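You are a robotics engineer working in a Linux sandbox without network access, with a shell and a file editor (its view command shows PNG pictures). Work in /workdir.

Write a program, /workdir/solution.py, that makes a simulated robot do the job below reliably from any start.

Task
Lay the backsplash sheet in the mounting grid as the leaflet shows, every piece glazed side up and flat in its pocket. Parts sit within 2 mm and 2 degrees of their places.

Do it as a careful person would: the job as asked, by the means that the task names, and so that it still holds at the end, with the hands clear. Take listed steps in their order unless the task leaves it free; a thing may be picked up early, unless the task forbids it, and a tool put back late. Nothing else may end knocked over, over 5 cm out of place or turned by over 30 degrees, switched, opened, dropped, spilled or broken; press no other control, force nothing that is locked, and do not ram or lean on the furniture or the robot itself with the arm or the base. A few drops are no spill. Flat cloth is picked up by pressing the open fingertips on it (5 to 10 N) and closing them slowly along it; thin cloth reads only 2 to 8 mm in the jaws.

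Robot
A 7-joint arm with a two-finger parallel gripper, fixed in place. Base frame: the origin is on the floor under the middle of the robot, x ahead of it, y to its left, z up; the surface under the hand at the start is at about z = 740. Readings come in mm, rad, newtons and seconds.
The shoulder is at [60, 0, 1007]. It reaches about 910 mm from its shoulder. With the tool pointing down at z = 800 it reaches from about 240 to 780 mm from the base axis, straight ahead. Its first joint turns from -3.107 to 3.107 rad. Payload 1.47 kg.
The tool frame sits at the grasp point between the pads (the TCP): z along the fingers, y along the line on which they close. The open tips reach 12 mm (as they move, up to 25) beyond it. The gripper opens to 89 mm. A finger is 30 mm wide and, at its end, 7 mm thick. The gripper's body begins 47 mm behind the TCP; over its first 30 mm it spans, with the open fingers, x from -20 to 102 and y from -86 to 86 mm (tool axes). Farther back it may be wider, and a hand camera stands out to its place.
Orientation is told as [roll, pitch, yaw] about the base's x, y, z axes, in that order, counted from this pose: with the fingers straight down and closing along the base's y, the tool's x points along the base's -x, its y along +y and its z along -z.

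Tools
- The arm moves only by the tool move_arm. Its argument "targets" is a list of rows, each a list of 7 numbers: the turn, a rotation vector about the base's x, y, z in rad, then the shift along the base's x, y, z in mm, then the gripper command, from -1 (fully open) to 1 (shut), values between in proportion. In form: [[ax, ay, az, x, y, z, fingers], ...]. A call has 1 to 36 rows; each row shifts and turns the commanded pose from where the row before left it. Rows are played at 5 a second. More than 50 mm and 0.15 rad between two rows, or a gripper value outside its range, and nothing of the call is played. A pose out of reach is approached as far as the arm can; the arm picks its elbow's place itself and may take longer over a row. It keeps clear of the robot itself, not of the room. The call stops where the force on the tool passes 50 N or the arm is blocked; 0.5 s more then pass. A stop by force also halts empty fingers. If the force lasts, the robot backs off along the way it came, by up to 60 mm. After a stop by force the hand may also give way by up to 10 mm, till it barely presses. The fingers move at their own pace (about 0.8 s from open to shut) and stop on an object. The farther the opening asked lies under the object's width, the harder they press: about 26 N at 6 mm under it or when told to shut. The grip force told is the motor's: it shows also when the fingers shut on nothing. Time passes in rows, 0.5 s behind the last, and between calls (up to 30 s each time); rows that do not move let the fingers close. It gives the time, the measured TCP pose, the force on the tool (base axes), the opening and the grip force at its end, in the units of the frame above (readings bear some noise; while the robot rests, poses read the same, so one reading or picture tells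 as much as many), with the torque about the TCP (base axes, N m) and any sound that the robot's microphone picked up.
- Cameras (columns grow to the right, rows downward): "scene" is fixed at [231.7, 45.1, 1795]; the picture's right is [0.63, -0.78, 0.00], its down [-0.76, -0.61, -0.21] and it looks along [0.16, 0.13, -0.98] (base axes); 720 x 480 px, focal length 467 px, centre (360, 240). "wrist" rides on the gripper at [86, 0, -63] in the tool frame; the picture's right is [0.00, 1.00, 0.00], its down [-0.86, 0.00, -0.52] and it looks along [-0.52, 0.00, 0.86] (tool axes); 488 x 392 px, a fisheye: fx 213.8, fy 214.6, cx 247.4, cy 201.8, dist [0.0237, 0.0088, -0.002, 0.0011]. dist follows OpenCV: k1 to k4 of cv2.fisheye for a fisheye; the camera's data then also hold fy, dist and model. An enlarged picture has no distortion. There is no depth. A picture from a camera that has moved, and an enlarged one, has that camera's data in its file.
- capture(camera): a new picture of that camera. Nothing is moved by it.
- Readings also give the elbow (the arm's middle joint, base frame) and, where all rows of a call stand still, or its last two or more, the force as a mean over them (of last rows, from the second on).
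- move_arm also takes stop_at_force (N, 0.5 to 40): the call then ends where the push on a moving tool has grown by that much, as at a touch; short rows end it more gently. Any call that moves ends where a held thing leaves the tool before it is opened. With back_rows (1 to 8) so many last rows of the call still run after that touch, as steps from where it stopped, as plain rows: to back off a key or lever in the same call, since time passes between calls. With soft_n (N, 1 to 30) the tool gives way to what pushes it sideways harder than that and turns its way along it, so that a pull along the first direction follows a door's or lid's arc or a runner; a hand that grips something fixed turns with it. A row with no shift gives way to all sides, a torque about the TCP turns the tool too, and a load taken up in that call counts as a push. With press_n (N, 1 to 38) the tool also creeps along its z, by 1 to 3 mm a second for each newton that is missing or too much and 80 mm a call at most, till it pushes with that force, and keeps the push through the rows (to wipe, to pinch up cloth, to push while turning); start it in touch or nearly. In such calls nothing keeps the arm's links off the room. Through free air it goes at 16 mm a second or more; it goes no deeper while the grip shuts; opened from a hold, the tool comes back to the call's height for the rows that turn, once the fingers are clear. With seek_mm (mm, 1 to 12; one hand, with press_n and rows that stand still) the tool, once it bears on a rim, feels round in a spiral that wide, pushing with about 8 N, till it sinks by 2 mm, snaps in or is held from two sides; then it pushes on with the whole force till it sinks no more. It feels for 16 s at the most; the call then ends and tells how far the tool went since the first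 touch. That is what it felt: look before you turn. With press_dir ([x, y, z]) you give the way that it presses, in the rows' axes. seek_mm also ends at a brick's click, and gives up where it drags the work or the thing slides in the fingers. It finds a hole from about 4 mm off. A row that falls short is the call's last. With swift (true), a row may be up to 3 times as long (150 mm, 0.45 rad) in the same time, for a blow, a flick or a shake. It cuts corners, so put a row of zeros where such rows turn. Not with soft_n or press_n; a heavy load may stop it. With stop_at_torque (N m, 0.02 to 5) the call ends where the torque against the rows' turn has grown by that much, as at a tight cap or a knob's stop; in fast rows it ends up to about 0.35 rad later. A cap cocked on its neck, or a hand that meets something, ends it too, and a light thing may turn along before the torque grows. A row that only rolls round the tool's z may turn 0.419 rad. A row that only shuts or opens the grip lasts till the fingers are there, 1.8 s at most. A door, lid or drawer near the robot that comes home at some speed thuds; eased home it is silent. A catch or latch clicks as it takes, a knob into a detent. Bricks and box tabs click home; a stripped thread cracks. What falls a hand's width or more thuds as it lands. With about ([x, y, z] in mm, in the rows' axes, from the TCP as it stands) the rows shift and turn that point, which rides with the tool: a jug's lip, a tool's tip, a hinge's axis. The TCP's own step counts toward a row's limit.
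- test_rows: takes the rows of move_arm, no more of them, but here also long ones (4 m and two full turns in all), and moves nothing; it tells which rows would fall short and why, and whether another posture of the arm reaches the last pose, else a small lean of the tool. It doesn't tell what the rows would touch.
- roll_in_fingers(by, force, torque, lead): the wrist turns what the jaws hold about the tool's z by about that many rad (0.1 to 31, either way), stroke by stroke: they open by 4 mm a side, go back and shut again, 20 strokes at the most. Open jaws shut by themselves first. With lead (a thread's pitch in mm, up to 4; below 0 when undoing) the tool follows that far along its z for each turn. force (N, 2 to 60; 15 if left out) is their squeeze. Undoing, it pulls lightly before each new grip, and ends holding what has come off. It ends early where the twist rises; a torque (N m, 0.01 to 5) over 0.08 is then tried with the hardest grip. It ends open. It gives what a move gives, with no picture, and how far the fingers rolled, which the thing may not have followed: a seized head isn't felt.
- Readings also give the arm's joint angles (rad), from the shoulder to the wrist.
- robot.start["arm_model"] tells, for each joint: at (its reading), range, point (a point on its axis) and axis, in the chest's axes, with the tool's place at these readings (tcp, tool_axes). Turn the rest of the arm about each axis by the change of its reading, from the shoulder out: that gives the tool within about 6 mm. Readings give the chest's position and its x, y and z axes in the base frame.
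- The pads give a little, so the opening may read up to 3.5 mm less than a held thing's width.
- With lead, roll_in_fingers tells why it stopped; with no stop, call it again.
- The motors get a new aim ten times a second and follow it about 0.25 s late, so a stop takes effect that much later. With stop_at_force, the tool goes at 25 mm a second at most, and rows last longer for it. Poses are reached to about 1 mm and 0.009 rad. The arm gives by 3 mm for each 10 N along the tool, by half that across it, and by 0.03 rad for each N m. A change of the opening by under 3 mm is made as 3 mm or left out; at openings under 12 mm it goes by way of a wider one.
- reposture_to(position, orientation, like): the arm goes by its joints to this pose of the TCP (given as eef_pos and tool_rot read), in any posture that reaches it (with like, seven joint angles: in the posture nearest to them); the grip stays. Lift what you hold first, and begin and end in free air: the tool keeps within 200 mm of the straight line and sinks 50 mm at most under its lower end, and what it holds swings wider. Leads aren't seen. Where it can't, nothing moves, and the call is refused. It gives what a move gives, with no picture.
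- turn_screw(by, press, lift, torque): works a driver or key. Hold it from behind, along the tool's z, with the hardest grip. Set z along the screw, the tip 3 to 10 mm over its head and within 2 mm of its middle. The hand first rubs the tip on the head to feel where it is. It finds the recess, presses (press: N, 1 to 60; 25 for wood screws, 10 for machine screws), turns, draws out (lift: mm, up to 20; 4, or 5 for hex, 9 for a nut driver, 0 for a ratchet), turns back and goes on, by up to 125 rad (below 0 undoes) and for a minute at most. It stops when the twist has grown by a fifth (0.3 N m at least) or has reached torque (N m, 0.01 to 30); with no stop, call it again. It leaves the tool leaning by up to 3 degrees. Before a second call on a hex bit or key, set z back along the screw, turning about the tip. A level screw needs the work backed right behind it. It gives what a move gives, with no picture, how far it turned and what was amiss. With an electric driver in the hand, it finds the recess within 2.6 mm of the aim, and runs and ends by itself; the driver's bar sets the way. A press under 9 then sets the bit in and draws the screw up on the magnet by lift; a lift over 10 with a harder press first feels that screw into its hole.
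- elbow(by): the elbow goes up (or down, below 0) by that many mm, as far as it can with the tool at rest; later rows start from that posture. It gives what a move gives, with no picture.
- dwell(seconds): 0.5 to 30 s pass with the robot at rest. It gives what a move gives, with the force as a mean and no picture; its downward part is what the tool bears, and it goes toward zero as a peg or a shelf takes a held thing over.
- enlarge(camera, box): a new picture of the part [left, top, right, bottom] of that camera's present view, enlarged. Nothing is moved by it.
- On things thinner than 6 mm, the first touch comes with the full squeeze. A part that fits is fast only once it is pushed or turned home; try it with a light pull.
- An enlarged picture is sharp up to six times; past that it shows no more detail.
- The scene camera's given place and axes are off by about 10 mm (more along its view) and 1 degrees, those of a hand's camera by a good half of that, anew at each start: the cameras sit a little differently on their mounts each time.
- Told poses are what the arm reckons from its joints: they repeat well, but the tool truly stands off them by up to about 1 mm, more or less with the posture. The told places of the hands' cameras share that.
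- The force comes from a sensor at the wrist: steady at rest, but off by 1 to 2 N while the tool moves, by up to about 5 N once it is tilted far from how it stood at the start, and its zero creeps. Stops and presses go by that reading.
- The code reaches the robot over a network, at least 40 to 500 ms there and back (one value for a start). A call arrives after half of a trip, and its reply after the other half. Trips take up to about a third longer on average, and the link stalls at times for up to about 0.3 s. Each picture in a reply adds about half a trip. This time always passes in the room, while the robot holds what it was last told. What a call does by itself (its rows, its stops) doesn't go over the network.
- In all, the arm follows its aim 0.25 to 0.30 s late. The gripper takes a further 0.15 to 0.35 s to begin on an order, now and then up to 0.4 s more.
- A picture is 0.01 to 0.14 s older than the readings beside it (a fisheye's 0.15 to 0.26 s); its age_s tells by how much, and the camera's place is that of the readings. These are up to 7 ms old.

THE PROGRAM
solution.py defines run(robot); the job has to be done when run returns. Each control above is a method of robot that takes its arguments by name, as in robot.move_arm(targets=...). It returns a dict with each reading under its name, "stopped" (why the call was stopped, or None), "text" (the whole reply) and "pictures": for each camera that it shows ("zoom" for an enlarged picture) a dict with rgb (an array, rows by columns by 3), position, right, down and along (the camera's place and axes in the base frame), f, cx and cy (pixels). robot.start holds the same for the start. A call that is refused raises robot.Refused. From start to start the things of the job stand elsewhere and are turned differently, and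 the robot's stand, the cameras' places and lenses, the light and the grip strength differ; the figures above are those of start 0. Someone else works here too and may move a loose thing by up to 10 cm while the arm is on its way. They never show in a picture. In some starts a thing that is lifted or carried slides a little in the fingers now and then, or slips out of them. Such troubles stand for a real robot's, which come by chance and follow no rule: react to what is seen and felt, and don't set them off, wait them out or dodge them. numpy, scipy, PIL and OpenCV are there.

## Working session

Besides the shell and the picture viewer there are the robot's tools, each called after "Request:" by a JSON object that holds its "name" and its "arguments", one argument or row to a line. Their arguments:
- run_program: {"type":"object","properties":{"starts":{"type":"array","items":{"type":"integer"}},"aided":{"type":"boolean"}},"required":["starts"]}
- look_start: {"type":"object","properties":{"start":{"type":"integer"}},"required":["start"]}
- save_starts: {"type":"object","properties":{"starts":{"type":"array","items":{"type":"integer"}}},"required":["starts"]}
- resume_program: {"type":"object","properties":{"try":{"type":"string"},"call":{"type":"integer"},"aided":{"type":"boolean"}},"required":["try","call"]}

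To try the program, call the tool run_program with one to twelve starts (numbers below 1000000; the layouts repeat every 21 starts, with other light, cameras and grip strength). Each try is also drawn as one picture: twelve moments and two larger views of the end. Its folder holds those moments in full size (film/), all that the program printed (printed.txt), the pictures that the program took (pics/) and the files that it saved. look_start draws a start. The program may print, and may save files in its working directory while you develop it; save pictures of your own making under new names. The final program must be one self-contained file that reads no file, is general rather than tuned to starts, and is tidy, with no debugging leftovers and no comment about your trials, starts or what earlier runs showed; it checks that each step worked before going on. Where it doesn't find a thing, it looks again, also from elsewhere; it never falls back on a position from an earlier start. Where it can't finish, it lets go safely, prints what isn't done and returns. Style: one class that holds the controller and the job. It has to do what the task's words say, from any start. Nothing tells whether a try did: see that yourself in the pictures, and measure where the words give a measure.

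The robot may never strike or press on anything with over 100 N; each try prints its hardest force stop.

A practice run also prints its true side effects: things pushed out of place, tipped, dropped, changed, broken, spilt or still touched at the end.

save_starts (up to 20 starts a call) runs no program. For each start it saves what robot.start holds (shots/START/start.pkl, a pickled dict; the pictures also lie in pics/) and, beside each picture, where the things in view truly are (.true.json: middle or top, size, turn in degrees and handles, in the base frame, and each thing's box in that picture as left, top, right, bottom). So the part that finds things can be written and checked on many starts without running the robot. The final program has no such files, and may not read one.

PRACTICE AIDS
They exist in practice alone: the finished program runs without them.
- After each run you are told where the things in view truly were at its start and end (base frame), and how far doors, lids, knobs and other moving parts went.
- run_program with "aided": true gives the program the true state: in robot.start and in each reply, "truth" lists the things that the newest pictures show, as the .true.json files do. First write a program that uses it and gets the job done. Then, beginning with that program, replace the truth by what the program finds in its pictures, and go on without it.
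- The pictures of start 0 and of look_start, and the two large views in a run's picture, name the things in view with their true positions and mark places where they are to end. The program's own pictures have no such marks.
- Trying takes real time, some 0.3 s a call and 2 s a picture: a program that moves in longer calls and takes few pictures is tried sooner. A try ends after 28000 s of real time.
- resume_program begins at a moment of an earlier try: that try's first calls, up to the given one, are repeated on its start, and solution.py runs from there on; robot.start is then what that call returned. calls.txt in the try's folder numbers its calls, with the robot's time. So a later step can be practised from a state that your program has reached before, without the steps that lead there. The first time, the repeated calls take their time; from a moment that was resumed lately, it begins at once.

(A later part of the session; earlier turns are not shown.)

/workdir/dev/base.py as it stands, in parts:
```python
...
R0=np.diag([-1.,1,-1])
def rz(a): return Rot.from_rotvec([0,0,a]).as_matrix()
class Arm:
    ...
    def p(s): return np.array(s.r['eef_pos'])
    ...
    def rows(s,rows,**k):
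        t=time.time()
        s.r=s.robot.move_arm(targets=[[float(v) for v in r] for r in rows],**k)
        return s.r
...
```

```bash
cd /workdir; head -c 3000 runs/004_start7/printed.txt; ls runs/004_start7/pics; cat runs/004_start7/calls.txt | cut -c1-150; cat > dev/mont.py <<'E'
import cv2,sys,numpy as np
def mont(ims,out,cols=3,size=488,labels=None):
    o=[]
    for i,im in enumerate(ims):
        s=size/max(im.shape[:2]); im=cv2.resize(im,None,fx=s,fy=s,interpolation=cv2.INTER_AREA if s<1 else cv2.INTER_CUBIC)
        c=np.zeros((size,size,3),np.uint8); c[:im.shape[0],:im.shape[1]]=im[:size,:size]
        if labels: cv2.putText(c,labels[i],(4,16),0,.5,(0,255,0),1)
        o.append(c)
    while len(o)%cols: o.append(np.zeros_like(o[0]))
    cv2.imwrite(out,np.vstack([np.hstack(o[i:i+cols]) for i in range(0,len(o),cols)]))
if __name__=='__main__':
    fs=sys.argv[4:]
    mont([cv2.imread(f) for f in fs],sys.argv[1],int(sys.argv[2]),int(sys.argv[3]),[f.split('/')[-1] for f in fs])
E
python3 dev/mont.py tmp/a.png 3 488 $(ls runs/004_start7/pics/*.png | grep -v 000_ | grep -v scene | head -12)
```

```text
go [408.8 496.8 950. ] err [-0.01  0.19  1.6 ] [-0.0028  0.     -0.0004] F [0.3, -0.1, -0.8] open 88.8 None t 2.9 [ 0.86  0.49  0.13  1.43 -0.07  1.23 -2.93]
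time_s: 2.9
eef_pos: [408.8, 497.0, 951.6]
tool_rot: [-0.002, 0.002, 0.785]
force: [0.3, -0.1, -0.8]
wrist_torque: [0.01, 0.05, -0.01]
opening: 88.8
grasp_force: 0.0
joint angles: [0.859, 0.489, 0.133, 1.431, -0.068, 1.229, -2.927]
elbow: [175.0, 144.2, 1241.2]
joints allow a turn about the tool's z of: [6.283, -0.175]
chest position: [-0.0, -0.1, 1007.1]
chest axes: [[1.0, 0.0, 0.0], [0.0, 1.0, 0.0], [0.0, 0.0, 1.0]]
dict_keys(['stopped', 'text', 'time_s', 'eef_pos', 'tool_rot', 'force', 'wrist_torque', 'opening', 'grasp_force', 'joint angles', 'elbow', "joints allow a turn about the tool's z of", 'chest position', 'chest axes', 'truth', 'pictures']) dict_keys([])
go [408.8 496.8 950. ] err [ 0.09 -0.21 -0.9 ] [ 0.005   0.0021 -0.0004] F [0.2, 0.0, -0.1] open 88.8 None t 4.9 [ 0.85  0.48  0.13  1.45 -0.06  1.21 -2.93]
go [408.8 496.8 950. ] err [-0.11 -0.31 -0.7 ] [-0.005  -0.0007 -0.0014] F [-0.1, 0.1, -0.1] open 88.8 None t 6.2 [ 0.86  0.49  0.13  1.44 -0.07  1.22 -2.93]
taken dict_keys(['stopped', 'text', 'taken', 'truth', 'pictures'])
{'position': array([ 347.4,  436.2, 1012.9]), 'right': array([-0.7069,  0.7073, -0.0018]), 'down': array([0.6055, 0.6065, 0.5153]), 'along': array([ 0.3656,  0.3631, -0.857 ]), 'f': 254.4, 'cx': 250.2, 'cy': 442.4, 'age_s': 0.178, 'rgb': (488, 488, 3)}
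{'position': array([ 347.4,  436.2, 1012.9]), 'right': array([-0.7069,  0.7074, -0.0019]), 'down': array([0.6056, 0.6065, 0.5152]), 'along': array([ 0.3656,  0.363 , -0.8571]), 'f': 692.7, 'cx': 245.6, 'cy': 681.2, 'age_s': 0.203, 'rgb': (488, 488, 3)}
{'position': array([ 347.4,  436.2, 1012.9]), 'right': array([-0.7069,  0.7074, -0.0019]), 'down': array([0.6056, 0.6065, 0.5152]), 'along': array([ 0.3656,  0.363 , -0.8571]), 'f': 113.8, 'cx': 243.8, 'cy': 243.8, 'age_s': 0.2, 'rgb': (488, 488, 3)}
{'position': array([ 347.4,  436.2, 1012.9]), 'right': array([-0.7069,  0.7074, -0.0019]), 'down': array([0.6056, 0.6065, 0.5152]), 'along': array([ 0.3656,  0.363 , -0.8571]), 'f': 206.1, 'cx': 237.3, 'cy': 151.9, 'age_s': 0.195, 'rgb': (488, 488, 3)}
go [612. 356. 900.] err [-1.1  1.4  0.1] [ 0.0014  0.0014 -0.0004] F [0.1, 0.1, 0.0] open 88.8 None t 12.0 [ 0.1   0.88  0.82  1.18 -0.62  1.33 -3.06]
go [612. 356. 800.] err [ 1.5 -0.8  0.6] [ 0.0028 -0.     -0.0004] F [0.1, 0.1, -0.3] open 88.8 None t 14.3 [ 0.09  0.99  0.76  1.28 -0.68  1.14 -3.02]
go [612. 356. 900.] err [-0.7  0.  -0.7] [ 0.0014  0.0014 -0.0004] F [-0.1, 0.1, -1.1] open 88.8 None t 18.2 [ 0.1   0.87  0.81  1.18 -0.61  1.32 -3.06]
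go [572. 396. 900.] err [ 0.4 -1.   1.1] [-0.0028  0.0028 -0.0036] F [0.3, 0.2, 0.5] open 88.8 None t 21.5 [ 0.3   0.75  0.56  1.26 -0.39  1.24 -1.5 ]
go [562. 406. 800.] err [-0.5  0.2 -0.7] [-0.0042 -0.0014  0.0084] F [0.1, 0.3, -0.1] open 88.8 None t 23.2 [ 0.3   0.86  0.54  1.38 -0.48  1.03 -1.43]
700 every row is 000_scene.json
000_scene.png
000_wrist.json
000_wrist.png
005_wrist.json
005_wrist.png
006_zoom.json
006_zoom.png
007_zoom.json
007_zoom.png
008_zoom.json
008_zoom.png
009_zoom.json
009_zoom.png
013_wrist.json
013_wrist.png
014_zoom.json
014_zoom.png
015_zoom.json
015_zoom.png
016_zoom.json
016_zoom.png
022_wrist.json
022_wrist.png
023_zoom.json
023_zoom.png
024_zoom.json
024_zoom.png
1 2.9 s move_arm
2 4.9 s move_arm
3 6.2 s move_arm
4 6.6 s capture
5 7.1 s enlarge
6 7.8 s enlarge
7 8.3 s enlarge
8 8.9 s enlarge
9 12.0 s move_arm
10 14.3 s move_arm
11 14.7 s capture
12 15.3 s enlarge
13 15.9 s enlarge
14 16.5 s enlarge
15 18.2 s move_arm
16 21.5 s move_arm
17 23.2 s move_arm
18 23.7 s capture
19 24.2 s enlarge
20 24.8 s enlarge
21 25.5 s test_rows
22 25.9 s test_rows
23 26.2 s test_rows
24 26.7 s test_rows
25 27.2 s test_rows
26 27.6 s test_rows
```

View /workdir/tmp/a.png

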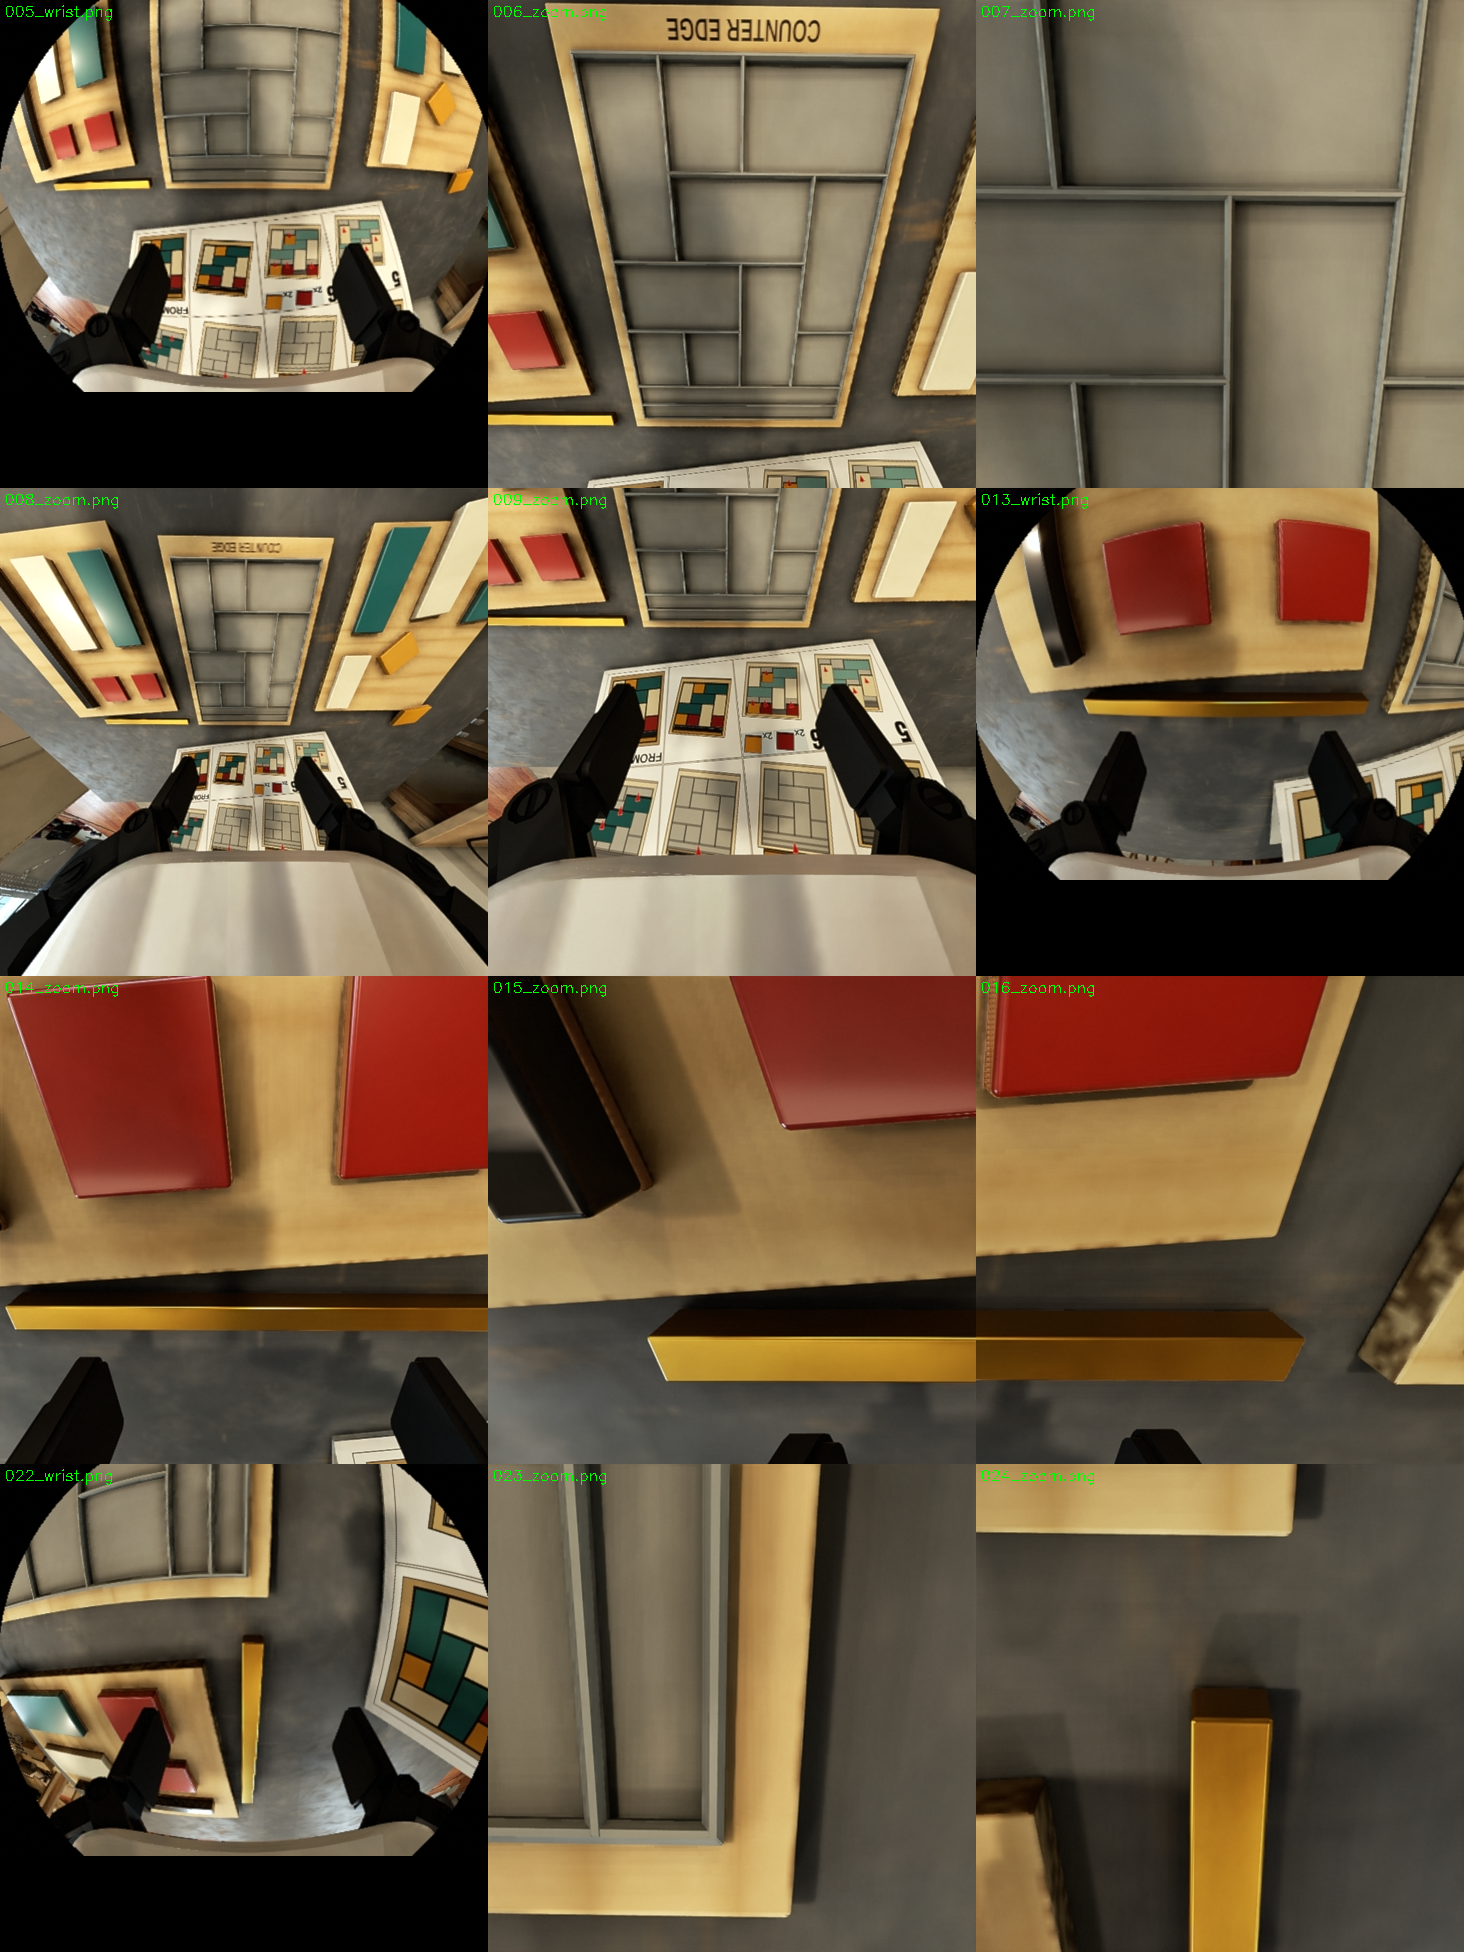

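```bash
cd /workdir; cat dev/base.py > solution.py; cat >> solution.py <<'E'
def run(robot):
    a=Arm(robot)
    R=rz(np.radians(-45))@R0
    cmd=a.p.copy(); cR=a.R.copy()
    def step(d,w=(0,0,0),n=1,g=None,tag='',**k):
        nonlocal cmd,cR
        if g is not None: a.g=g
        d=np.array(d,float); w=np.array(w,float)
        r=a.rows([[*(w/n),*(d/n),a.g]]*n,**k)
        cmd=cmd+d; cR=Rot.from_rotvec(w).as_matrix()@cR
        print(tag,d,n,'pos',a.p,'err',np.round(a.p-cmd,1),np.round(Rot.from_matrix(a.R@cR.T).as_rotvec()*1000,0),'F',r['force'],r['opening'],r['grasp_force'],r['stopped'],r['time_s'])
        return r
    step(np.array([520,100,860])-cmd,Rot.from_matrix(R@cR.T).as_rotvec(),n=10)
    for i in range(4): step([0,0,0])
    for i in range(6): step([0.3,0,0])
    for i in range(6): step([-0.3,0,0])
    for i in range(4): step([0,0,-.5])
    for i in range(3): step([0,0,0],[0.003,0,0])
    for i in range(3):
        step([0,0,20],n=2); step([0,0,-20],n=2)
    for i in range(2):
        step([0,0,20],n=10); step([0,0,-20],n=10)
    for i in range(2):
        step([20,0,0],n=1); step([-20,0,0],n=1)
    r=robot.dwell(seconds=1); print(r['text'])
    # touches on the bare table
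    step(np.array([690,60,860])-cmd,n=10)
    for g in (-1,-.6,-.3,-.1,0,.2,.5,.7,1):
        step([0,0,0],g=g)
        step([0,0,772-cmd[2]],n=3)
        r=step([0,0,-30],n=30,stop_at_force=2,tag='touch'); 
        if g==-1: print(r['text'])
        cmd=a.p.copy()
        step([0,0,0],n=2)
        step([0,0,15],n=1)
E
```

```text
(no output)
```

Request:
{"name": "run_program", "arguments": {
  "starts": [7]
}}

```text
start 7: the program ran to its end; ended at 139 s after 85 calls; force stops 0; side effects: none; picture: runs/005_start7/film.png
truly, at the start (base frame, mm): tile mounting grid middle [348.0, 436.0, 748.0], turned -45.0 degrees; herringbone tile middle [138.0, 516.0, 757.0], turned 46.0 degrees; herringbone tile middle [65.0, 560.0, 757.0], turned 54.0 degrees; herringbone tile middle [2.0, 658.0, 757.0], turned -35.0 degrees; herringbone tile middle [229.0, 611.0, 757.0], turned 46.0 degrees; herringbone tile middle [445.0, 239.0, 757.0], turned 49.0 degrees; herringbone tile middle [506.0, 187.0, 757.0], turned 49.0 degrees; accent tile middle [141.0, 627.0, 757.0], turned 97.0 degrees; accent tile middle [521.0, 328.0, 757.0], turned 49.0 degrees; accent tile middle [582.0, 276.0, 757.0], turned 49.0 degrees; accent tile middle [144.0, 797.0, 753.0], turned -30.0 degrees; pencil liner middle [586.0, 184.0, 760.0], turned 49.0 degrees; brass edge trim middle [612.0, 356.0, 746.0], turned -45.0 degrees; trim board middle [542.0, 221.0, 746.0], turned -41.0 degrees
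truly, at the end (base frame, mm): tile mounting grid middle [348.0, 436.0, 748.0], turned -45.0 degrees; herringbone tile middle [138.0, 516.0, 757.0], turned 46.0 degrees; herringbone tile middle [65.0, 560.0, 757.0], turned 54.0 degrees; herringbone tile middle [2.0, 658.0, 757.0], turned -35.0 degrees; herringbone tile middle [229.0, 611.0, 757.0], turned 46.0 degrees; herringbone tile middle [445.0, 239.0, 757.0], turned 49.0 degrees; herringbone tile middle [506.0, 187.0, 757.0], turned 49.0 degrees; accent tile middle [141.0, 627.0, 757.0], turned 97.0 degrees; accent tile middle [521.0, 328.0, 757.0], turned 49.0 degrees; accent tile middle [582.0, 276.0, 757.0], turned 49.0 degrees; accent tile middle [144.0, 797.0, 753.0], turned -30.0 degrees; pencil liner middle [586.0, 184.0, 760.0], turned 49.0 degrees; brass edge trim middle [612.0, 356.0, 746.0], turned -45.0 degrees; trim board middle [542.0, 221.0, 746.0], turned -41.0 degrees
as much as was asked; the commanded pose now lies on the row's line, as far along as the tool got 111.8
 [0. 0. 0.] 2 pos [691.   59.4 765. ] err [0.1 0.  0.1] [ 1. -3.  0.] F [0.1, 0.1, 0.3] 36.0 0.0 None 113.2
 [ 0.  0. 15.] 1 pos [690.2  59.  778.8] err [-0.7 -0.4 -1.1] [-1. -1.  0.] F [-0.1, 0.2, -0.2] 36.0 0.0 None 114.3
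 [0. 0. 0.] 1 pos [690.3  59.3 780.2] err [-0.6 -0.1  0.3] [ 1. -3.  0.] F [-0.2, 0.0, -0.3] 22.1 0.1 None 116.0
 [ 0.   0.  -7.9] 3 pos [690.4  59.5 772.3] err [-0.5  0.1  0.3] [ 1. -3.  0.] F [0.1, 0.3, 0.0] 22.1 0.1 None 117.6
touch [  0.   0. -30.] 30 pos [690.8  59.1 765.6] err [-0.1 -0.3 23.6] [ 1. -3.  0.] F [0.0, 0.2, 0.5] 22.1 0.0 stopped in row 9: the force on the tool changed by as much as was asked; the commanded pose now lies on the row's line, as far along as the tool got 120.2
 [0. 0. 0.] 2 pos [690.7  59.1 765.6] err [-0.1  0.   0. ] [ 1. -3.  0.] F [-0.1, 0.4, 0.1] 22.1 0.1 None 121.5
 [ 0.  0. 15.] 1 pos [689.9  59.2 780.1] err [-0.9  0.1 -0.5] [ 1. -3.  0.] F [-0.1, -0.1, -0.4] 22.1 0.1 None 122.6
 [0. 0. 0.] 1 pos [690.1  59.2 780.4] err [-0.7  0.1 -0.2] [ 1. -3.  0.] F [0.1, -0.1, -0.1] 12.8 0.0 None 124.1
 [ 0.   0.  -8.6] 3 pos [690.3  59.2 772.1] err [-0.5  0.1  0.1] [ 1. -3.  0.] F [0.0, 0.0, 0.2] 12.8 0.1 None 125.6
touch [  0.   0. -30.] 30 pos [690.8  59.1 765.5] err [ 0.   0.  23.5] [ 1. -3.  0.] F [-0.2, 0.1, 0.7] 12.8 0.1 stopped in row 8: the force on the tool changed by as much as was asked; the commanded pose now lies on the row's line, as far along as the tool got 128.2
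 [0. 0. 0.] 2 pos [690.8  59.1 765.6] err [0.  0.  0.1] [ 1. -3.  0.] F [-0.1, 0.3, 0.4] 12.8 0.1 None 129.5
 [ 0.  0. 15.] 1 pos [690.2  59.1 780.1] err [-0.6  0.  -0.4] [ 1. -3.  0.] F [0.0, 0.5, -0.3] 12.8 0.0 None 130.6
 [0. 0. 0.] 1 pos [690.3  59.2 780.3] err [-0.5  0.1 -0.2] [ 1. -3.  0.] F [-0.2, 0.2, -0.1] 0.0 22.4 None 131.9
 [ 0.   0.  -8.5] 3 pos [690.2  59.1 771.8] err [-0.6  0.  -0.2] [ 1. -3.  0.] F [0.0, 0.2, 0.2] 0.0 22.7 None 133.4
touch [  0.   0. -30.] 30 pos [690.7  59.4 764.6] err [-0.1  0.3 22.6] [ 1. -3.  0.] F [-0.4, 0.1, 0.4] 0.0 22.7 stopped in row 10: the force on the tool changed by as much as was asked; the commanded pose now lies on the row's line, as far along as the tool got 136.4
 [0. 0. 0.] 2 pos [690.7  59.4 764.7] err [0.  0.  0.1] [ 1. -3.  0.] F [-0.2, 0.1, 0.1] 0.0 22.9 None 137.7
 [ 0.  0. 15.] 1 pos [690.2  59.5 779.4] err [-0.5  0.1 -0.2] [ 1. -3.  0.] F [-0.1, 0.1, -0.3] 0.0 22.6 None 138.9
```

```bash
cd /workdir; cut -c1-170 runs/005_start7/printed.txt | sed 's/stopped in row/ST/; s/: the force on.*//'
```

```text
 [ 109.6 -138.7 -182.7] 10 pos [520.6  99.1 859.8] err [ 0.6 -0.9 -0.2] [ 1.  4. -2.] F [0.4, 0.1, -0.1] 88.8 0.0 None 2.8
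 [0. 0. 0.] 1 pos [520.   99.7 859.9] err [ 0.  -0.3 -0.1] [ 0.  3. -1.] F [0.3, 0.1, -0.3] 88.8 0.1 None 3.8
 [0. 0. 0.] 1 pos [520.   99.7 859.9] err [ 0.  -0.3 -0.1] [ 0.  3. -1.] F [0.3, -0.1, -0.4] 88.8 0.1 None 5.1
 [0. 0. 0.] 1 pos [520.   99.7 859.9] err [ 0.  -0.3 -0.1] [ 0.  3. -1.] F [0.3, 0.1, -0.5] 88.8 0.2 None 6.2
 [0. 0. 0.] 1 pos [520.   99.7 859.9] err [ 0.  -0.3 -0.1] [ 0.  3. -1.] F [0.3, 0.1, -0.3] 88.8 0.0 None 7.3
 [0.3 0.  0. ] 1 pos [521.1  99.9 859.8] err [ 0.8 -0.1 -0.2] [ 0.  3. -1.] F [0.1, 0.3, 0.0] 88.8 0.0 None 8.4
 [0.3 0.  0. ] 1 pos [521.1  99.9 859.8] err [ 0.5 -0.1 -0.2] [ 0.  3. -1.] F [0.3, 0.3, -0.2] 88.8 0.0 None 9.6
 [0.3 0.  0. ] 1 pos [521.1  99.9 859.8] err [ 0.2 -0.1 -0.2] [ 0.  3. -1.] F [0.2, 0.3, -0.1] 88.8 0.0 None 10.8
 [0.3 0.  0. ] 1 pos [522.4  98.9 860. ] err [ 1.2 -1.1  0. ] [ 0.  3. -1.] F [0.3, 0.2, -0.2] 88.8 0.0 None 11.9
 [0.3 0.  0. ] 1 pos [522.3  99.  859.9] err [ 0.8 -1.  -0.1] [ 0.  3. -1.] F [0.1, 0.2, -0.2] 88.8 0.1 None 13.0
 [0.3 0.  0. ] 1 pos [522.3  99.  859.9] err [ 0.5 -1.  -0.1] [ 0.  3. -1.] F [0.3, 0.1, 0.0] 88.8 0.0 None 14.2
 [-0.3  0.   0. ] 1 pos [522.3  99.  859.9] err [ 0.8 -1.  -0.1] [ 0.  3. -1.] F [0.1, 0.1, -0.1] 88.8 0.0 None 15.4
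 [-0.3  0.   0. ] 1 pos [522.3  99.1 859.9] err [ 1.1 -0.9 -0.1] [ 0.  3. -1.] F [0.1, 0.2, -0.1] 88.8 0.1 None 16.5
 [-0.3  0.   0. ] 1 pos [520.7  99.4 859.7] err [-0.2 -0.6 -0.3] [ 0.  3. -1.] F [0.0, 0.0, 0.1] 88.8 0.1 None 17.6
 [-0.3  0.   0. ] 1 pos [520.9  99.6 859.8] err [ 0.3 -0.4 -0.2] [ 0.  3. -1.] F [0.3, 0.2, -0.2] 88.8 0.1 None 18.7
 [-0.3  0.   0. ] 1 pos [520.9  99.6 859.8] err [ 0.6 -0.4 -0.2] [ 0.  3. -1.] F [0.1, 0.1, -0.1] 88.8 0.0 None 19.9
 [-0.3  0.   0. ] 1 pos [520.9  99.6 859.8] err [ 0.9 -0.4 -0.2] [ 0.  3. -1.] F [0.0, 0.0, -0.2] 88.8 0.1 None 21.0
 [ 0.   0.  -0.5] 1 pos [520.9  99.6 859.8] err [ 0.9 -0.4  0.3] [ 0.  3. -1.] F [0.2, 0.1, -0.1] 88.8 0.0 None 22.1
 [ 0.   0.  -0.5] 1 pos [519.9  99.5 858.6] err [-0.1 -0.5 -0.4] [ 0.  3. -1.] F [0.2, 0.0, 0.0] 88.8 0.0 None 23.3
 [ 0.   0.  -0.5] 1 pos [520.   99.5 858.6] err [ 0.  -0.5  0.1] [ 0.  3. -1.] F [0.2, 0.2, 0.0] 88.8 0.0 None 24.6
 [ 0.   0.  -0.5] 1 pos [519.7  99.6 857.6] err [-0.3 -0.4 -0.4] [ 0.  3. -1.] F [0.0, 0.3, 0.1] 88.8 0.1 None 25.6
 [0. 0. 0.] 1 pos [519.8  99.7 857.8] err [-0.2 -0.3 -0.2] [-3.  3. -1.] F [0.0, 0.2, 0.2] 88.8 0.0 None 26.8
 [0. 0. 0.] 1 pos [519.8  99.6 857.7] err [-0.2 -0.4 -0.3] [-6.  3. -1.] F [0.0, 0.2, 0.1] 88.8 0.1 None 27.9
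 [0. 0. 0.] 1 pos [521.   99.7 857.7] err [ 1.  -0.3 -0.3] [ 2. -4.  0.] F [-0.2, 0.3, 0.2] 88.8 0.1 None 29.1
 [ 0.  0. 20.] 2 pos [520.2  99.5 878.2] err [ 0.2 -0.5  0.2] [ 1. -3.  0.] F [0.0, 0.2, -0.6] 88.8 0.0 None 30.5
 [  0.   0. -20.] 2 pos [520.9  99.4 858. ] err [ 0.9 -0.6  0. ] [ 1. -0. -1.] F [0.4, 0.3, 0.0] 88.8 0.1 None 31.9
 [ 0.  0. 20.] 2 pos [520.8  99.4 878.4] err [ 0.8 -0.6  0.4] [ 1. -3.  0.] F [0.3, 0.1, -0.5] 88.8 0.0 None 33.3
 [  0.   0. -20.] 2 pos [520.4  99.3 857.8] err [ 0.4 -0.7 -0.2] [ 1. -0. -1.] F [0.1, 0.2, -0.1] 88.8 0.0 None 34.7
 [ 0.  0. 20.] 2 pos [520.6  99.5 878. ] err [ 0.6 -0.5  0. ] [ 1. -3.  0.] F [-0.1, 0.2, -0.2] 88.8 0.1 None 36.0
 [  0.   0. -20.] 2 pos [520.   99.2 857.6] err [ 0.  -0.8 -0.4] [1. 0. 0.] F [0.0, -0.1, 0.0] 88.8 0.0 None 37.3
 [ 0.  0. 20.] 10 pos [520.3  99.4 877.8] err [ 0.3 -0.6 -0.2] [ 1. -3.  0.] F [-0.1, 0.0, -0.1] 88.8 0.0 None 40.2
 [  0.   0. -20.] 10 pos [520.4  99.2 857.1] err [ 0.4 -0.8 -0.9] [ 1. -0. -1.] F [0.0, 0.2, 0.2] 88.8 0.1 None 43.2
 [ 0.  0. 20.] 10 pos [520.7  99.3 878.1] err [ 0.7 -0.7  0.1] [ 2. -1. -1.] F [-0.3, 0.2, 0.0] 88.8 0.0 None 46.1
 [  0.   0. -20.] 10 pos [520.5  99.2 857.1] err [ 0.5 -0.8 -0.9] [ 1. -0. -1.] F [-0.2, 0.3, 0.2] 88.8 0.0 None 49.1
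 [20.  0.  0.] 1 pos [540.3  99.2 857.9] err [ 0.3 -0.8 -0.1] [ 1. -0. -1.] F [0.1, 0.2, 0.0] 88.8 0.1 None 50.2
 [-20.   0.   0.] 1 pos [520.1  99.5 857.5] err [ 0.1 -0.5 -0.5] [ 1. -3.  0.] F [-0.1, 0.3, -0.2] 88.8 0.0 None 51.3
 [20.  0.  0.] 1 pos [540.8  99.6 857.7] err [ 0.8 -0.4 -0.3] [1. 0. 0.] F [0.1, 0.0, 0.2] 88.8 0.1 None 52.5
 [-20.   0.   0.] 1 pos [520.1  98.9 857.6] err [ 0.1 -1.1 -0.4] [ 1. -3.  0.] F [-0.1, 0.0, 0.1] 88.8 0.0 None 53.7
time_s: 55.5
eef_pos: [520.5, 99.0, 857.7]
tool_rot: [0.007, 0.007, -0.785]
force: [0.0, 0.0, 0.0]
mean force: [-0.08, 0.01, 0.0]
wrist_torque: [0.01, 0.0, 0.0]
opening: 88.8
grasp_force: 0.1
joint angles: [0.422, 0.154, -0.218, 2.197, 0.059, 0.794, -2.19]
elbow: [152.0, 29.2, 1289.0]
chest position: [-0.0, -0.1, 1007.1]
chest axes: [[1.0, 0.0, 0.0], [0.0, 1.0, 0.0], [0.0, 0.0, 1.0]]
 [170. -40.   2.] 10 pos [690.5  59.2 860.6] err [ 0.5 -0.8  0.6] [1. 0. 0.] F [0.4, 0.2, -0.1] 88.8 0.0 None 58.5
 [0. 0. 0.] 1 pos [690.5  59.5 859.3] err [ 0.5 -0.5 -0.7] [1. 0. 0.] F [0.1, -0.1, 0.2] 88.8 0.0 None 59.8
 [  0.   0. -88.] 3 pos [690.3  59.1 771.3] err [ 0.3 -0.9 -0.7] [1. 0. 0.] F [0.2, 0.1, -0.1] 88.8 0.0 None 61.4
touch [  0.   0. -30.] 30 pos [690.4  59.7 752.9] err [ 0.4 -0.3 10.9] [-1. -1. -1.] F [-0.3, -0.1, 0.4] 88.8 0.0 ST 21
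time_s: 66.6
eef_pos: [690.4, 59.7, 752.9]
tool_rot: [0.007, 0.005, -0.786]
force: [-0.3, -0.1, 0.4]
wrist_torque: [-0.01, -0.01, -0.01]
opening: 88.8
grasp_force: 0.0
joint angles: [0.26, 0.833, -0.22, 1.477, 0.227, 0.857, -2.395]
elbow: [305.9, 53.8, 1167.0]
joints allow a turn about the tool's z of: [5.76, -1.222]
chest position: [-0.0, -0.1, 1007.1]
chest axes: [[1.0, 0.0, 0.0], [0.0, 1.0, 0.0], [0.0, 0.0, 1.0]]
ST 21
 [0. 0. 0.] 2 pos [690.4  59.7 752.9] err [0. 0. 0.] [1. 0. 0.] F [-0.2, 0.0, 0.2] 88.8 0.1 None 67.9
 [ 0.  0. 15.] 1 pos [689.6  59.5 767.1] err [-0.8 -0.2 -0.8] [1. 0. 0.] F [-0.1, 0.2, 0.0] 88.8 0.1 None 69.0
 [0. 0. 0.] 1 pos [690.1  59.4 767.7] err [-0.3 -0.3 -0.2] [-1. -1. -1.] F [0.0, 0.2, 0.2] 70.8 0.1 None 70.9
 [0.  0.  4.1] 3 pos [690.   59.7 772.2] err [-0.4  0.   0.2] [-1. -1. -1.] F [-0.1, 0.1, -0.1] 70.8 0.1 None 72.5
touch [  0.   0. -30.] 30 pos [690.5  59.6 758.7] err [ 0.1 -0.1 16.7] [-1. -1. -1.] F [0.2, 0.1, 0.7] 70.8 0.3 ST 15
 [0. 0. 0.] 2 pos [690.6  59.6 758.8] err [0.1 0.  0.1] [-1. -1. -1.] F [0.3, 0.0, 0.2] 70.8 0.3 None 77.7
 [ 0.  0. 15.] 1 pos [690.6  59.7 773.9] err [0.1 0.1 0.2] [ 1. -3. -1.] F [0.0, 0.0, 0.0] 70.8 0.1 None 79.1
 [0. 0. 0.] 1 pos [690.6  59.5 773.6] err [ 0.1 -0.1 -0.1] [-1. -1. -1.] F [0.3, 0.1, 0.1] 58.0 0.0 None 80.6
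 [ 0.   0.  -1.7] 3 pos [690.6  59.4 772.5] err [ 0.1 -0.2  0.5] [1. 0. 0.] F [0.1, 0.1, 0.0] 58.0 0.0 None 82.3
touch [  0.   0. -30.] 30 pos [690.7  59.5 761.7] err [ 0.2 -0.1 19.7] [-1. -1.  0.] F [-0.4, 0.1, 1.0] 58.0 0.7 ST 13
 [0. 0. 0.] 2 pos [690.8  59.5 761.8] err [0.1 0.  0.1] [-1. -1. -1.] F [-0.3, 0.1, 0.4] 58.0 0.4 None 87.1
 [ 0.  0. 15.] 1 pos [690.3  59.3 776.5] err [-0.4 -0.2 -0.2] [1. 0. 0.] F [-0.1, 0.0, 0.0] 58.0 0.0 None 88.4
 [0. 0. 0.] 1 pos [690.6  59.2 776.8] err [-0.1 -0.3  0.1] [1. 0. 0.] F [-0.1, -0.1, -0.2] 48.8 0.1 None 90.1
 [ 0.   0.  -4.7] 3 pos [690.6  59.  772.2] err [-0.1 -0.5  0.2] [1. 0. 0.] F [0.0, 0.1, 0.0] 48.8 0.0 None 91.7
touch [  0.   0. -30.] 30 pos [691.   59.3 763.3] err [ 0.3 -0.2 21.3] [-1. -1.  0.] F [0.2, 0.0, 1.0] 48.8 0.1 ST 11
 [0. 0. 0.] 2 pos [691.   59.3 763.3] err [0. 0. 0.] [-1. -1.  0.] F [0.3, 0.1, 0.9] 48.8 0.6 None 96.0
 [ 0.  0. 15.] 1 pos [689.9  59.3 778.1] err [-1.1  0.  -0.2] [1. 0. 0.] F [0.1, 0.1, 0.0] 48.8 0.0 None 97.3
 [0. 0. 0.] 1 pos [690.1  59.2 778.3] err [-0.9 -0.1  0. ] [1. 0. 0.] F [-0.1, 0.0, 0.0] 44.9 0.1 None 98.8
 [ 0.   0.  -6.3] 3 pos [690.   59.1 771.4] err [-1.  -0.2 -0.6] [1. 0. 0.] F [-0.1, 0.1, 0.3] 44.9 0.0 None 100.4
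touch [  0.   0. -30.] 30 pos [690.9  59.2 764. ] err [-0.1 -0.1 22. ] [-1. -1.  0.] F [-0.2, 0.0, 1.0] 44.9 0.1 ST 11
 [0. 0. 0.] 2 pos [691.   59.3 764. ] err [0.1 0.1 0. ] [-1. -1.  0.] F [0.0, 0.0, 0.5] 44.9 0.1 None 104.8
 [ 0.  0. 15.] 1 pos [690.1  59.4 777.9] err [-0.8  0.2 -1.1] [1. 0. 0.] F [0.1, 0.4, 0.0] 44.9 0.1 None 106.0
 [0. 0. 0.] 1 pos [690.4  59.2 779.4] err [-0.5  0.   0.4] [ 1. -3.  0.] F [0.1, 0.2, 0.1] 36.0 0.1 None 107.5
 [ 0.  0. -7.] 3 pos [690.5  59.2 771.8] err [-0.4  0.  -0.2] [ 1. -3.  0.] F [-0.1, -0.1, 0.1] 36.0 0.1 None 109.1
touch [  0.   0. -30.] 30 pos [690.9  59.4 764.9] err [ 0.   0.2 22.9] [-1. -1.  0.] F [-0.1, 0.0, 0.5] 36.0 0.4 ST 9
 [0. 0. 0.] 2 pos [691.   59.4 765. ] err [0.1 0.  0.1] [ 1. -3.  0.] F [0.1, 0.1, 0.3] 36.0 0.0 None 113.2
 [ 0.  0. 15.] 1 pos [690.2  59.  778.8] err [-0.7 -0.4 -1.1] [-1. -1.  0.] F [-0.1, 0.2, -0.2] 36.0 0.0 None 114.3
 [0. 0. 0.] 1 pos [690.3  59.3 780.2] err [-0.6 -0.1  0.3] [ 1. -3.  0.] F [-0.2, 0.0, -0.3] 22.1 0.1 None 116.0
 [ 0.   0.  -7.9] 3 pos [690.4  59.5 772.3] err [-0.5  0.1  0.3] [ 1. -3.  0.] F [0.1, 0.3, 0.0] 22.1 0.1 None 117.6
touch [  0.   0. -30.] 30 pos [690.8  59.1 765.6] err [-0.1 -0.3 23.6] [ 1. -3.  0.] F [0.0, 0.2, 0.5] 22.1 0.0 ST 9
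 [0. 0. 0.] 2 pos [690.7  59.1 765.6] err [-0.1  0.   0. ] [ 1. -3.  0.] F [-0.1, 0.4, 0.1] 22.1 0.1 None 121.5
 [ 0.  0. 15.] 1 pos [689.9  59.2 780.1] err [-0.9  0.1 -0.5] [ 1. -3.  0.] F [-0.1, -0.1, -0.4] 22.1 0.1 None 122.6
 [0. 0. 0.] 1 pos [690.1  59.2 780.4] err [-0.7  0.1 -0.2] [ 1. -3.  0.] F [0.1, -0.1, -0.1] 12.8 0.0 None 124.1
 [ 0.   0.  -8.6] 3 pos [690.3  59.2 772.1] err [-0.5  0.1  0.1] [ 1. -3.  0.] F [0.0, 0.0, 0.2] 12.8 0.1 None 125.6
touch [  0.   0. -30.] 30 pos [690.8  59.1 765.5] err [ 0.   0.  23.5] [ 1. -3.  0.] F [-0.2, 0.1, 0.7] 12.8 0.1 ST 8
 [0. 0. 0.] 2 pos [690.8  59.1 765.6] err [0.  0.  0.1] [ 1. -3.  0.] F [-0.1, 0.3, 0.4] 12.8 0.1 None 129.5
 [ 0.  0. 15.] 1 pos [690.2  59.1 780.1] err [-0.6  0.  -0.4] [ 1. -3.  0.] F [0.0, 0.5, -0.3] 12.8 0.0 None 130.6
 [0. 0. 0.] 1 pos [690.3  59.2 780.3] err [-0.5  0.1 -0.2] [ 1. -3.  0.] F [-0.2, 0.2, -0.1] 0.0 22.4 None 131.9
 [ 0.   0.  -8.5] 3 pos [690.2  59.1 771.8] err [-0.6  0.  -0.2] [ 1. -3.  0.] F [0.0, 0.2, 0.2] 0.0 22.7 None 133.4
touch [  0.   0. -30.] 30 pos [690.7  59.4 764.6] err [-0.1  0.3 22.6] [ 1. -3.  0.] F [-0.4, 0.1, 0.4] 0.0 22.7 ST 10
 [0. 0. 0.] 2 pos [690.7  59.4 764.7] err [0.  0.  0.1] [ 1. -3.  0.] F [-0.2, 0.1, 0.1] 0.0 22.9 None 137.7
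 [ 0.  0. 15.] 1 pos [690.2  59.5 779.4] err [-0.5  0.1 -0.2] [ 1. -3.  0.] F [-0.1, 0.1, -0.3] 0.0 22.6 None 138.9
```

```bash
cd /workdir; cat > dev/base.py <<'E'
import numpy as np, cv2, pickle, time
from scipy.spatial.transform import Rotation as Rot
R0=np.diag([-1.,1,-1])
def rz(a): return Rot.from_rotvec([0,0,a]).as_matrix()
def rv(v): return Rot.from_rotvec(v).as_matrix()
class Arm:
    def __init__(s,robot):
        s.robot=robot; s.r=robot.start; s.g=-1.; s.log=[]
        s.cp=s.p; s.cR=s.R
    @property
    def p(s): return np.array(s.r['eef_pos'])
    @property
    def R(s): return Rot.from_euler('xyz',s.r['tool_rot']).as_matrix()@R0
    def rows(s,rows,**k):
        s.r=s.robot.move_arm(targets=[[float(v) for v in r] for r in rows],**k)
        return s.r
    def go(s,p,R=None,w=None,step=45,hold=0,**k):
        if w is not None: s.g=float(np.clip(1-w/44.6,-1,1))
        if R is None: R=s.cR
        p=np.array(p,float)
        d=p-s.cp; w=Rot.from_matrix(R@s.cR.T).as_rotvec()
        n=int(max(1,np.ceil(np.linalg.norm(d)/step),np.ceil(np.linalg.norm(w)/0.14)))
        rows=[[*(w/n),*(d/n),s.g]]*n+[[0]*6+[s.g]]*hold
        for i in range(0,len(rows),36):
            s.rows(rows[i:i+36],**k)
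            if s.r['stopped']: break
        if s.r['stopped']:
            L=np.linalg.norm(d)
            s.cp=s.cp+d/L*((s.p-s.cp)@d/L) if L>0 else s.p
        else: s.cp=p
        s.cR=R
        e=s.p-p; er=Rot.from_matrix(s.R@R.T).as_rotvec()
        print('go',np.round(p,1),'err',np.round(e,1),np.round(er*1000),'F',s.r['force'],'open',s.r['opening'],s.r['grasp_force'],(s.r['stopped'] or '')[:60],'t',s.r['time_s'],'q7',s.r['joint angles'][6])
        return s.r
    def keep(s,z,tag):
        s.log.append(dict(tag=tag,pic=z,r={k:v for k,v in s.r.items() if k not in('pictures','text')}))
        return z
    def zoom(s,box,cam='wrist',tag=''):
        return s.keep(s.robot.enlarge(camera=cam,box=[int(b) for b in box])['pictures']['zoom'],tag)
    def cap(s,cam='wrist',tag=''):
        return s.keep(s.robot.capture(camera=cam)['pictures'][cam],tag)
    def save(s): pickle.dump(s.log,open('log.pkl','wb'))
def truth(robot,name):
    return [t for t in robot.start['truth'] if name in t['name']]
E
cat dev/base.py > solution.py; cat >> solution.py <<'E'
def run(robot):
    a=Arm(robot)
    t=truth(robot,'grid')[0]; g=np.array(t['centre']); g[2]=0; gy=np.radians(t['yaw'])
    G=rz(gy)
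    a.go([*a.p[:2],1000])
    for yaw,h,off in [(90,900,(0,-20)),(0,900,(0,0)),(0,850,(0,0)),(0,850,(-60,40)),(0,850,(60,-60)),(-90,900,(0,0)),(-90,850,(0,0)),(-180,900,(0,0)),(-180,850,(0,-20))]:
        R=rz(gy+np.radians(yaw))@R0
        c=g+G@np.array([*off,0])+[0,0,h]
        a.go(c-R@[50,0,0],R,hold=2)
        a.cap(tag='grid')
        a.zoom([120,0,370,240],tag='grid')
    # close looks at ribs
    R=rz(gy+np.radians(-90))@R0
    a.go(g+G@np.array([0,-80,850]),R)
    a.go(g+G@np.array([-104,-80,775]),R,hold=2)
    a.cap(tag='rib')
    a.zoom([207,50,287,130],tag='rib'); a.zoom([207,130,287,210],tag='rib'); a.zoom([207,200,287,280],tag='rib')
    a.go(g+G@np.array([-104,-80,850]),R)
    for name,i in (('herringbone',0),('herringbone',3),('accent',0),('liner',0)):
        t=truth(robot,name)[i]; c=np.array(t['centre'])
        yaw=(t['yaw']+180)%180-180
        R=rz(np.radians(yaw))@R0
        a.go([*c[:2],850],R)
        p=c+R@[t['size'][0]/2,0,0]*-1*-1
        e=c+R@[t['size'][0]/2,0,0]
        a.go([*e[:2],785],R,hold=2)
        a.cap(tag=name); a.zoom([187,160,307,280],tag=name)
        a.go([*e[:2],850],R)
    a.save()
E
```

```text
(no output)
```

Request:
{"name": "run_program", "arguments": {
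  "starts": [1],
  "aided": true
}}

```text
start 1: the program ran to its end; ended at 59 s after 55 calls; force stops 0; side effects: none; picture: runs/006_start1/film.png
truly, at the start (base frame, mm): tile mounting grid middle [424.0, 409.0, 748.0], turned -42.0 degrees; herringbone tile middle [222.0, 529.0, 757.0], turned 48.0 degrees; herringbone tile middle [163.0, 583.0, 757.0], turned 48.0 degrees; herringbone tile middle [46.0, 634.0, 757.0], turned -46.0 degrees; herringbone tile middle [344.0, 679.0, 757.0], turned 61.0 degrees; herringbone tile middle [509.0, 232.0, 757.0], turned 42.0 degrees; herringbone tile middle [563.0, 172.0, 757.0], turned 42.0 degrees; accent tile middle [283.0, 749.0, 753.0], turned -20.0 degrees; accent tile middle [637.0, 350.0, 757.0], turned -101.0 degrees; accent tile middle [662.0, 267.0, 757.0], turned -133.0 degrees; accent tile middle [201.0, 707.0, 757.0], turned 17.0 degrees; pencil liner middle [642.0, 159.0, 760.0], turned 42.0 degrees; brass edge trim middle [641.0, 98.0, 758.0], turned -134.0 degrees; trim board middle [603.0, 202.0, 746.0], turned -48.0 degrees
truly, at the end (base frame, mm): tile mounting grid middle [454.0, 485.0, 748.0], turned -43.0 degrees; herringbone tile middle [222.0, 529.0, 757.0], turned 48.0 degrees; herringbone tile middle [163.0, 583.0, 757.0], turned 48.0 degrees; herringbone tile middle [46.0, 634.0, 757.0], turned -46.0 degrees; herringbone tile middle [344.0, 679.0, 757.0], turned 61.0 degrees; herringbone tile middle [509.0, 232.0, 757.0], turned 42.0 degrees; herringbone tile middle [563.0, 172.0, 757.0], turned 42.0 degrees; accent tile middle [283.0, 749.0, 753.0], turned -20.0 degrees; accent tile middle [637.0, 350.0, 757.0], turned -101.0 degrees; accent tile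 middle [662.0, 267.0, 757.0], turned -133.0 degrees; accent tile middle [201.0, 707.0, 757.0], turned 17.0 degrees; pencil liner middle [642.0, 159.0, 760.0], turned 42.0 degrees; brass edge trim middle [641.0, 98.0, 758.0], turned -134.0 degrees; trim board middle [603.0, 202.0, 746.0], turned -48.0 degrees
375.5 850. ] err [-0.9  0.8  0. ] [1. 1. 2.] F [-0.3, 0.0, 0.0] open 88.8 0.1  t 10.9 q7 -1.187
go [443.3 445.4 850. ] err [ 0.5 -2.2  0.2] [ 2.  5. -5.] F [-0.4, 0.0, 0.3] open 88.8 0.1  t 13.3 q7 -0.897
go [465.6 290.8 850. ] err [ 1.  -1.7  0.4] [ 3.  4. -3.] F [0.0, -0.2, 0.2] open 88.8 0.1  t 16.1 q7 -1.009
go [390.5 371.8 900. ] err [ 0.1 -1.6  0.8] [-3. -3. -2.] F [0.1, -0.4, 0.1] open 88.8 0.0  t 20.4 q7 0.696
go [390.5 371.8 850. ] err [-0.5 -1.4  0.6] [-3. -3. -2.] F [0.0, -0.1, 0.3] open 88.8 0.0  t 22.8 q7 0.73
go [386.8 442.5 900. ] err [-0.  -1.2  1.5] [-3. -0. -6.] F [-0.1, -0.2, -0.2] open 88.8 0.1  t 27.1 q7 2.206
go [373.5 427.6 850. ] err [ 0.4 -1.5  1. ] [-3. -0. -6.] F [0.2, 0.0, 0.2] open 88.8 0.0  t 29.4 q7 2.258
go [370.5 349.5 850. ] err [ 0.4 -1.2  0.9] [-2. -5. -0.] F [-0.4, -0.2, 0.2] open 88.8 0.1  t 33.4 q7 0.749
go [293.2 419.1 775. ] err [ 0.3 -1.8  1.2] [-3. -4. -5.] F [-0.2, -0.4, 0.1] open 88.8 0.1  t 35.1 q7 1.009
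go [293.2 419.1 850. ] err [ 0.2 -1.6  1.3] [-2. -5. -5.] F [0.0, -0.4, 0.2] open 88.8 0.0  t 38.0 q7 0.956
go [222. 529. 850.] err [ 48.9 -76.5   1.7] [ 5. -5. -5.] F [-0.3, 0.2, 0.2] open 88.8 0.0  t 39.2 q7 1.03
go [255.5 566.2 785. ] err [  16.4 -113.7   65.6] [ 7. -3. -5.] F [-0.1, -0.3, -0.1] open 88.8 0.0  t 40.2 q7 1.044
go [255.5 566.2 850. ] err [  17.4 -113.7   65.4] [ 8. -5. -7.] F [0.1, 0.1, 0.5] open 88.8 0.0  t 42.2 q7 1.007
go [344. 679. 850.] err [ -65.4 -218.6   65.2] [   8.    3. -218.] F [-0.4, 0.0, 0.3] open 88.8 0.1  t 43.1 q7 0.904
go [368.2 722.7 785. ] err [ -88.6 -261.4  129.3] [   8.    3. -218.] F [-0.1, -0.5, -0.1] open 88.8 0.0  t 44.1 q7 0.904
go [368.2 722.7 850. ] err [ -89.3 -261.8  130.1] [  11.    3. -218.] F [0.2, -0.4, -0.6] open 88.8 0.0  t 46.0 q7 0.864
go [283. 749. 850.] err [ -23.9 -282.   130.5] [   12.     5. -1524.] F [0.0, 0.0, -0.1] open 88.8 0.2  t 47.6 q7 0.339
go [260.4 757.2 785. ] err [  -1.5 -289.1  189.2] [   17.    13. -1527.] F [0.6, -0.6, 0.3] open 88.8 0.1  t 48.6 q7 0.347
go [260.4 757.2 850. ] err [  -1.6 -289.3  189.3] [   21.    14. -1527.] F [0.5, -0.4, 0.2] open 88.8 0.0  t 50.6 q7 0.311
go [642. 159. 850.] err [  -2.6 -288.8  189.5] [    7.   -20. -1529.] F [0.5, 0.6, 0.3] open 88.8 0.0  t 54.5 q7 0.983
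go [717.8 227.3 785. ] err [  -2.5 -289.4  189.1] [    5.   -20. -1528.] F [0.0, -0.1, 0.0] open 88.8 0.2  t 56.3 q7 1.052
go [717.8 227.3 850. ] err [  -2.5 -289.6  189.2] [    7.   -18. -1529.] F [0.3, -0.2, -0.6] open 88.8 0.1  t 58.4 q7 0.955
```

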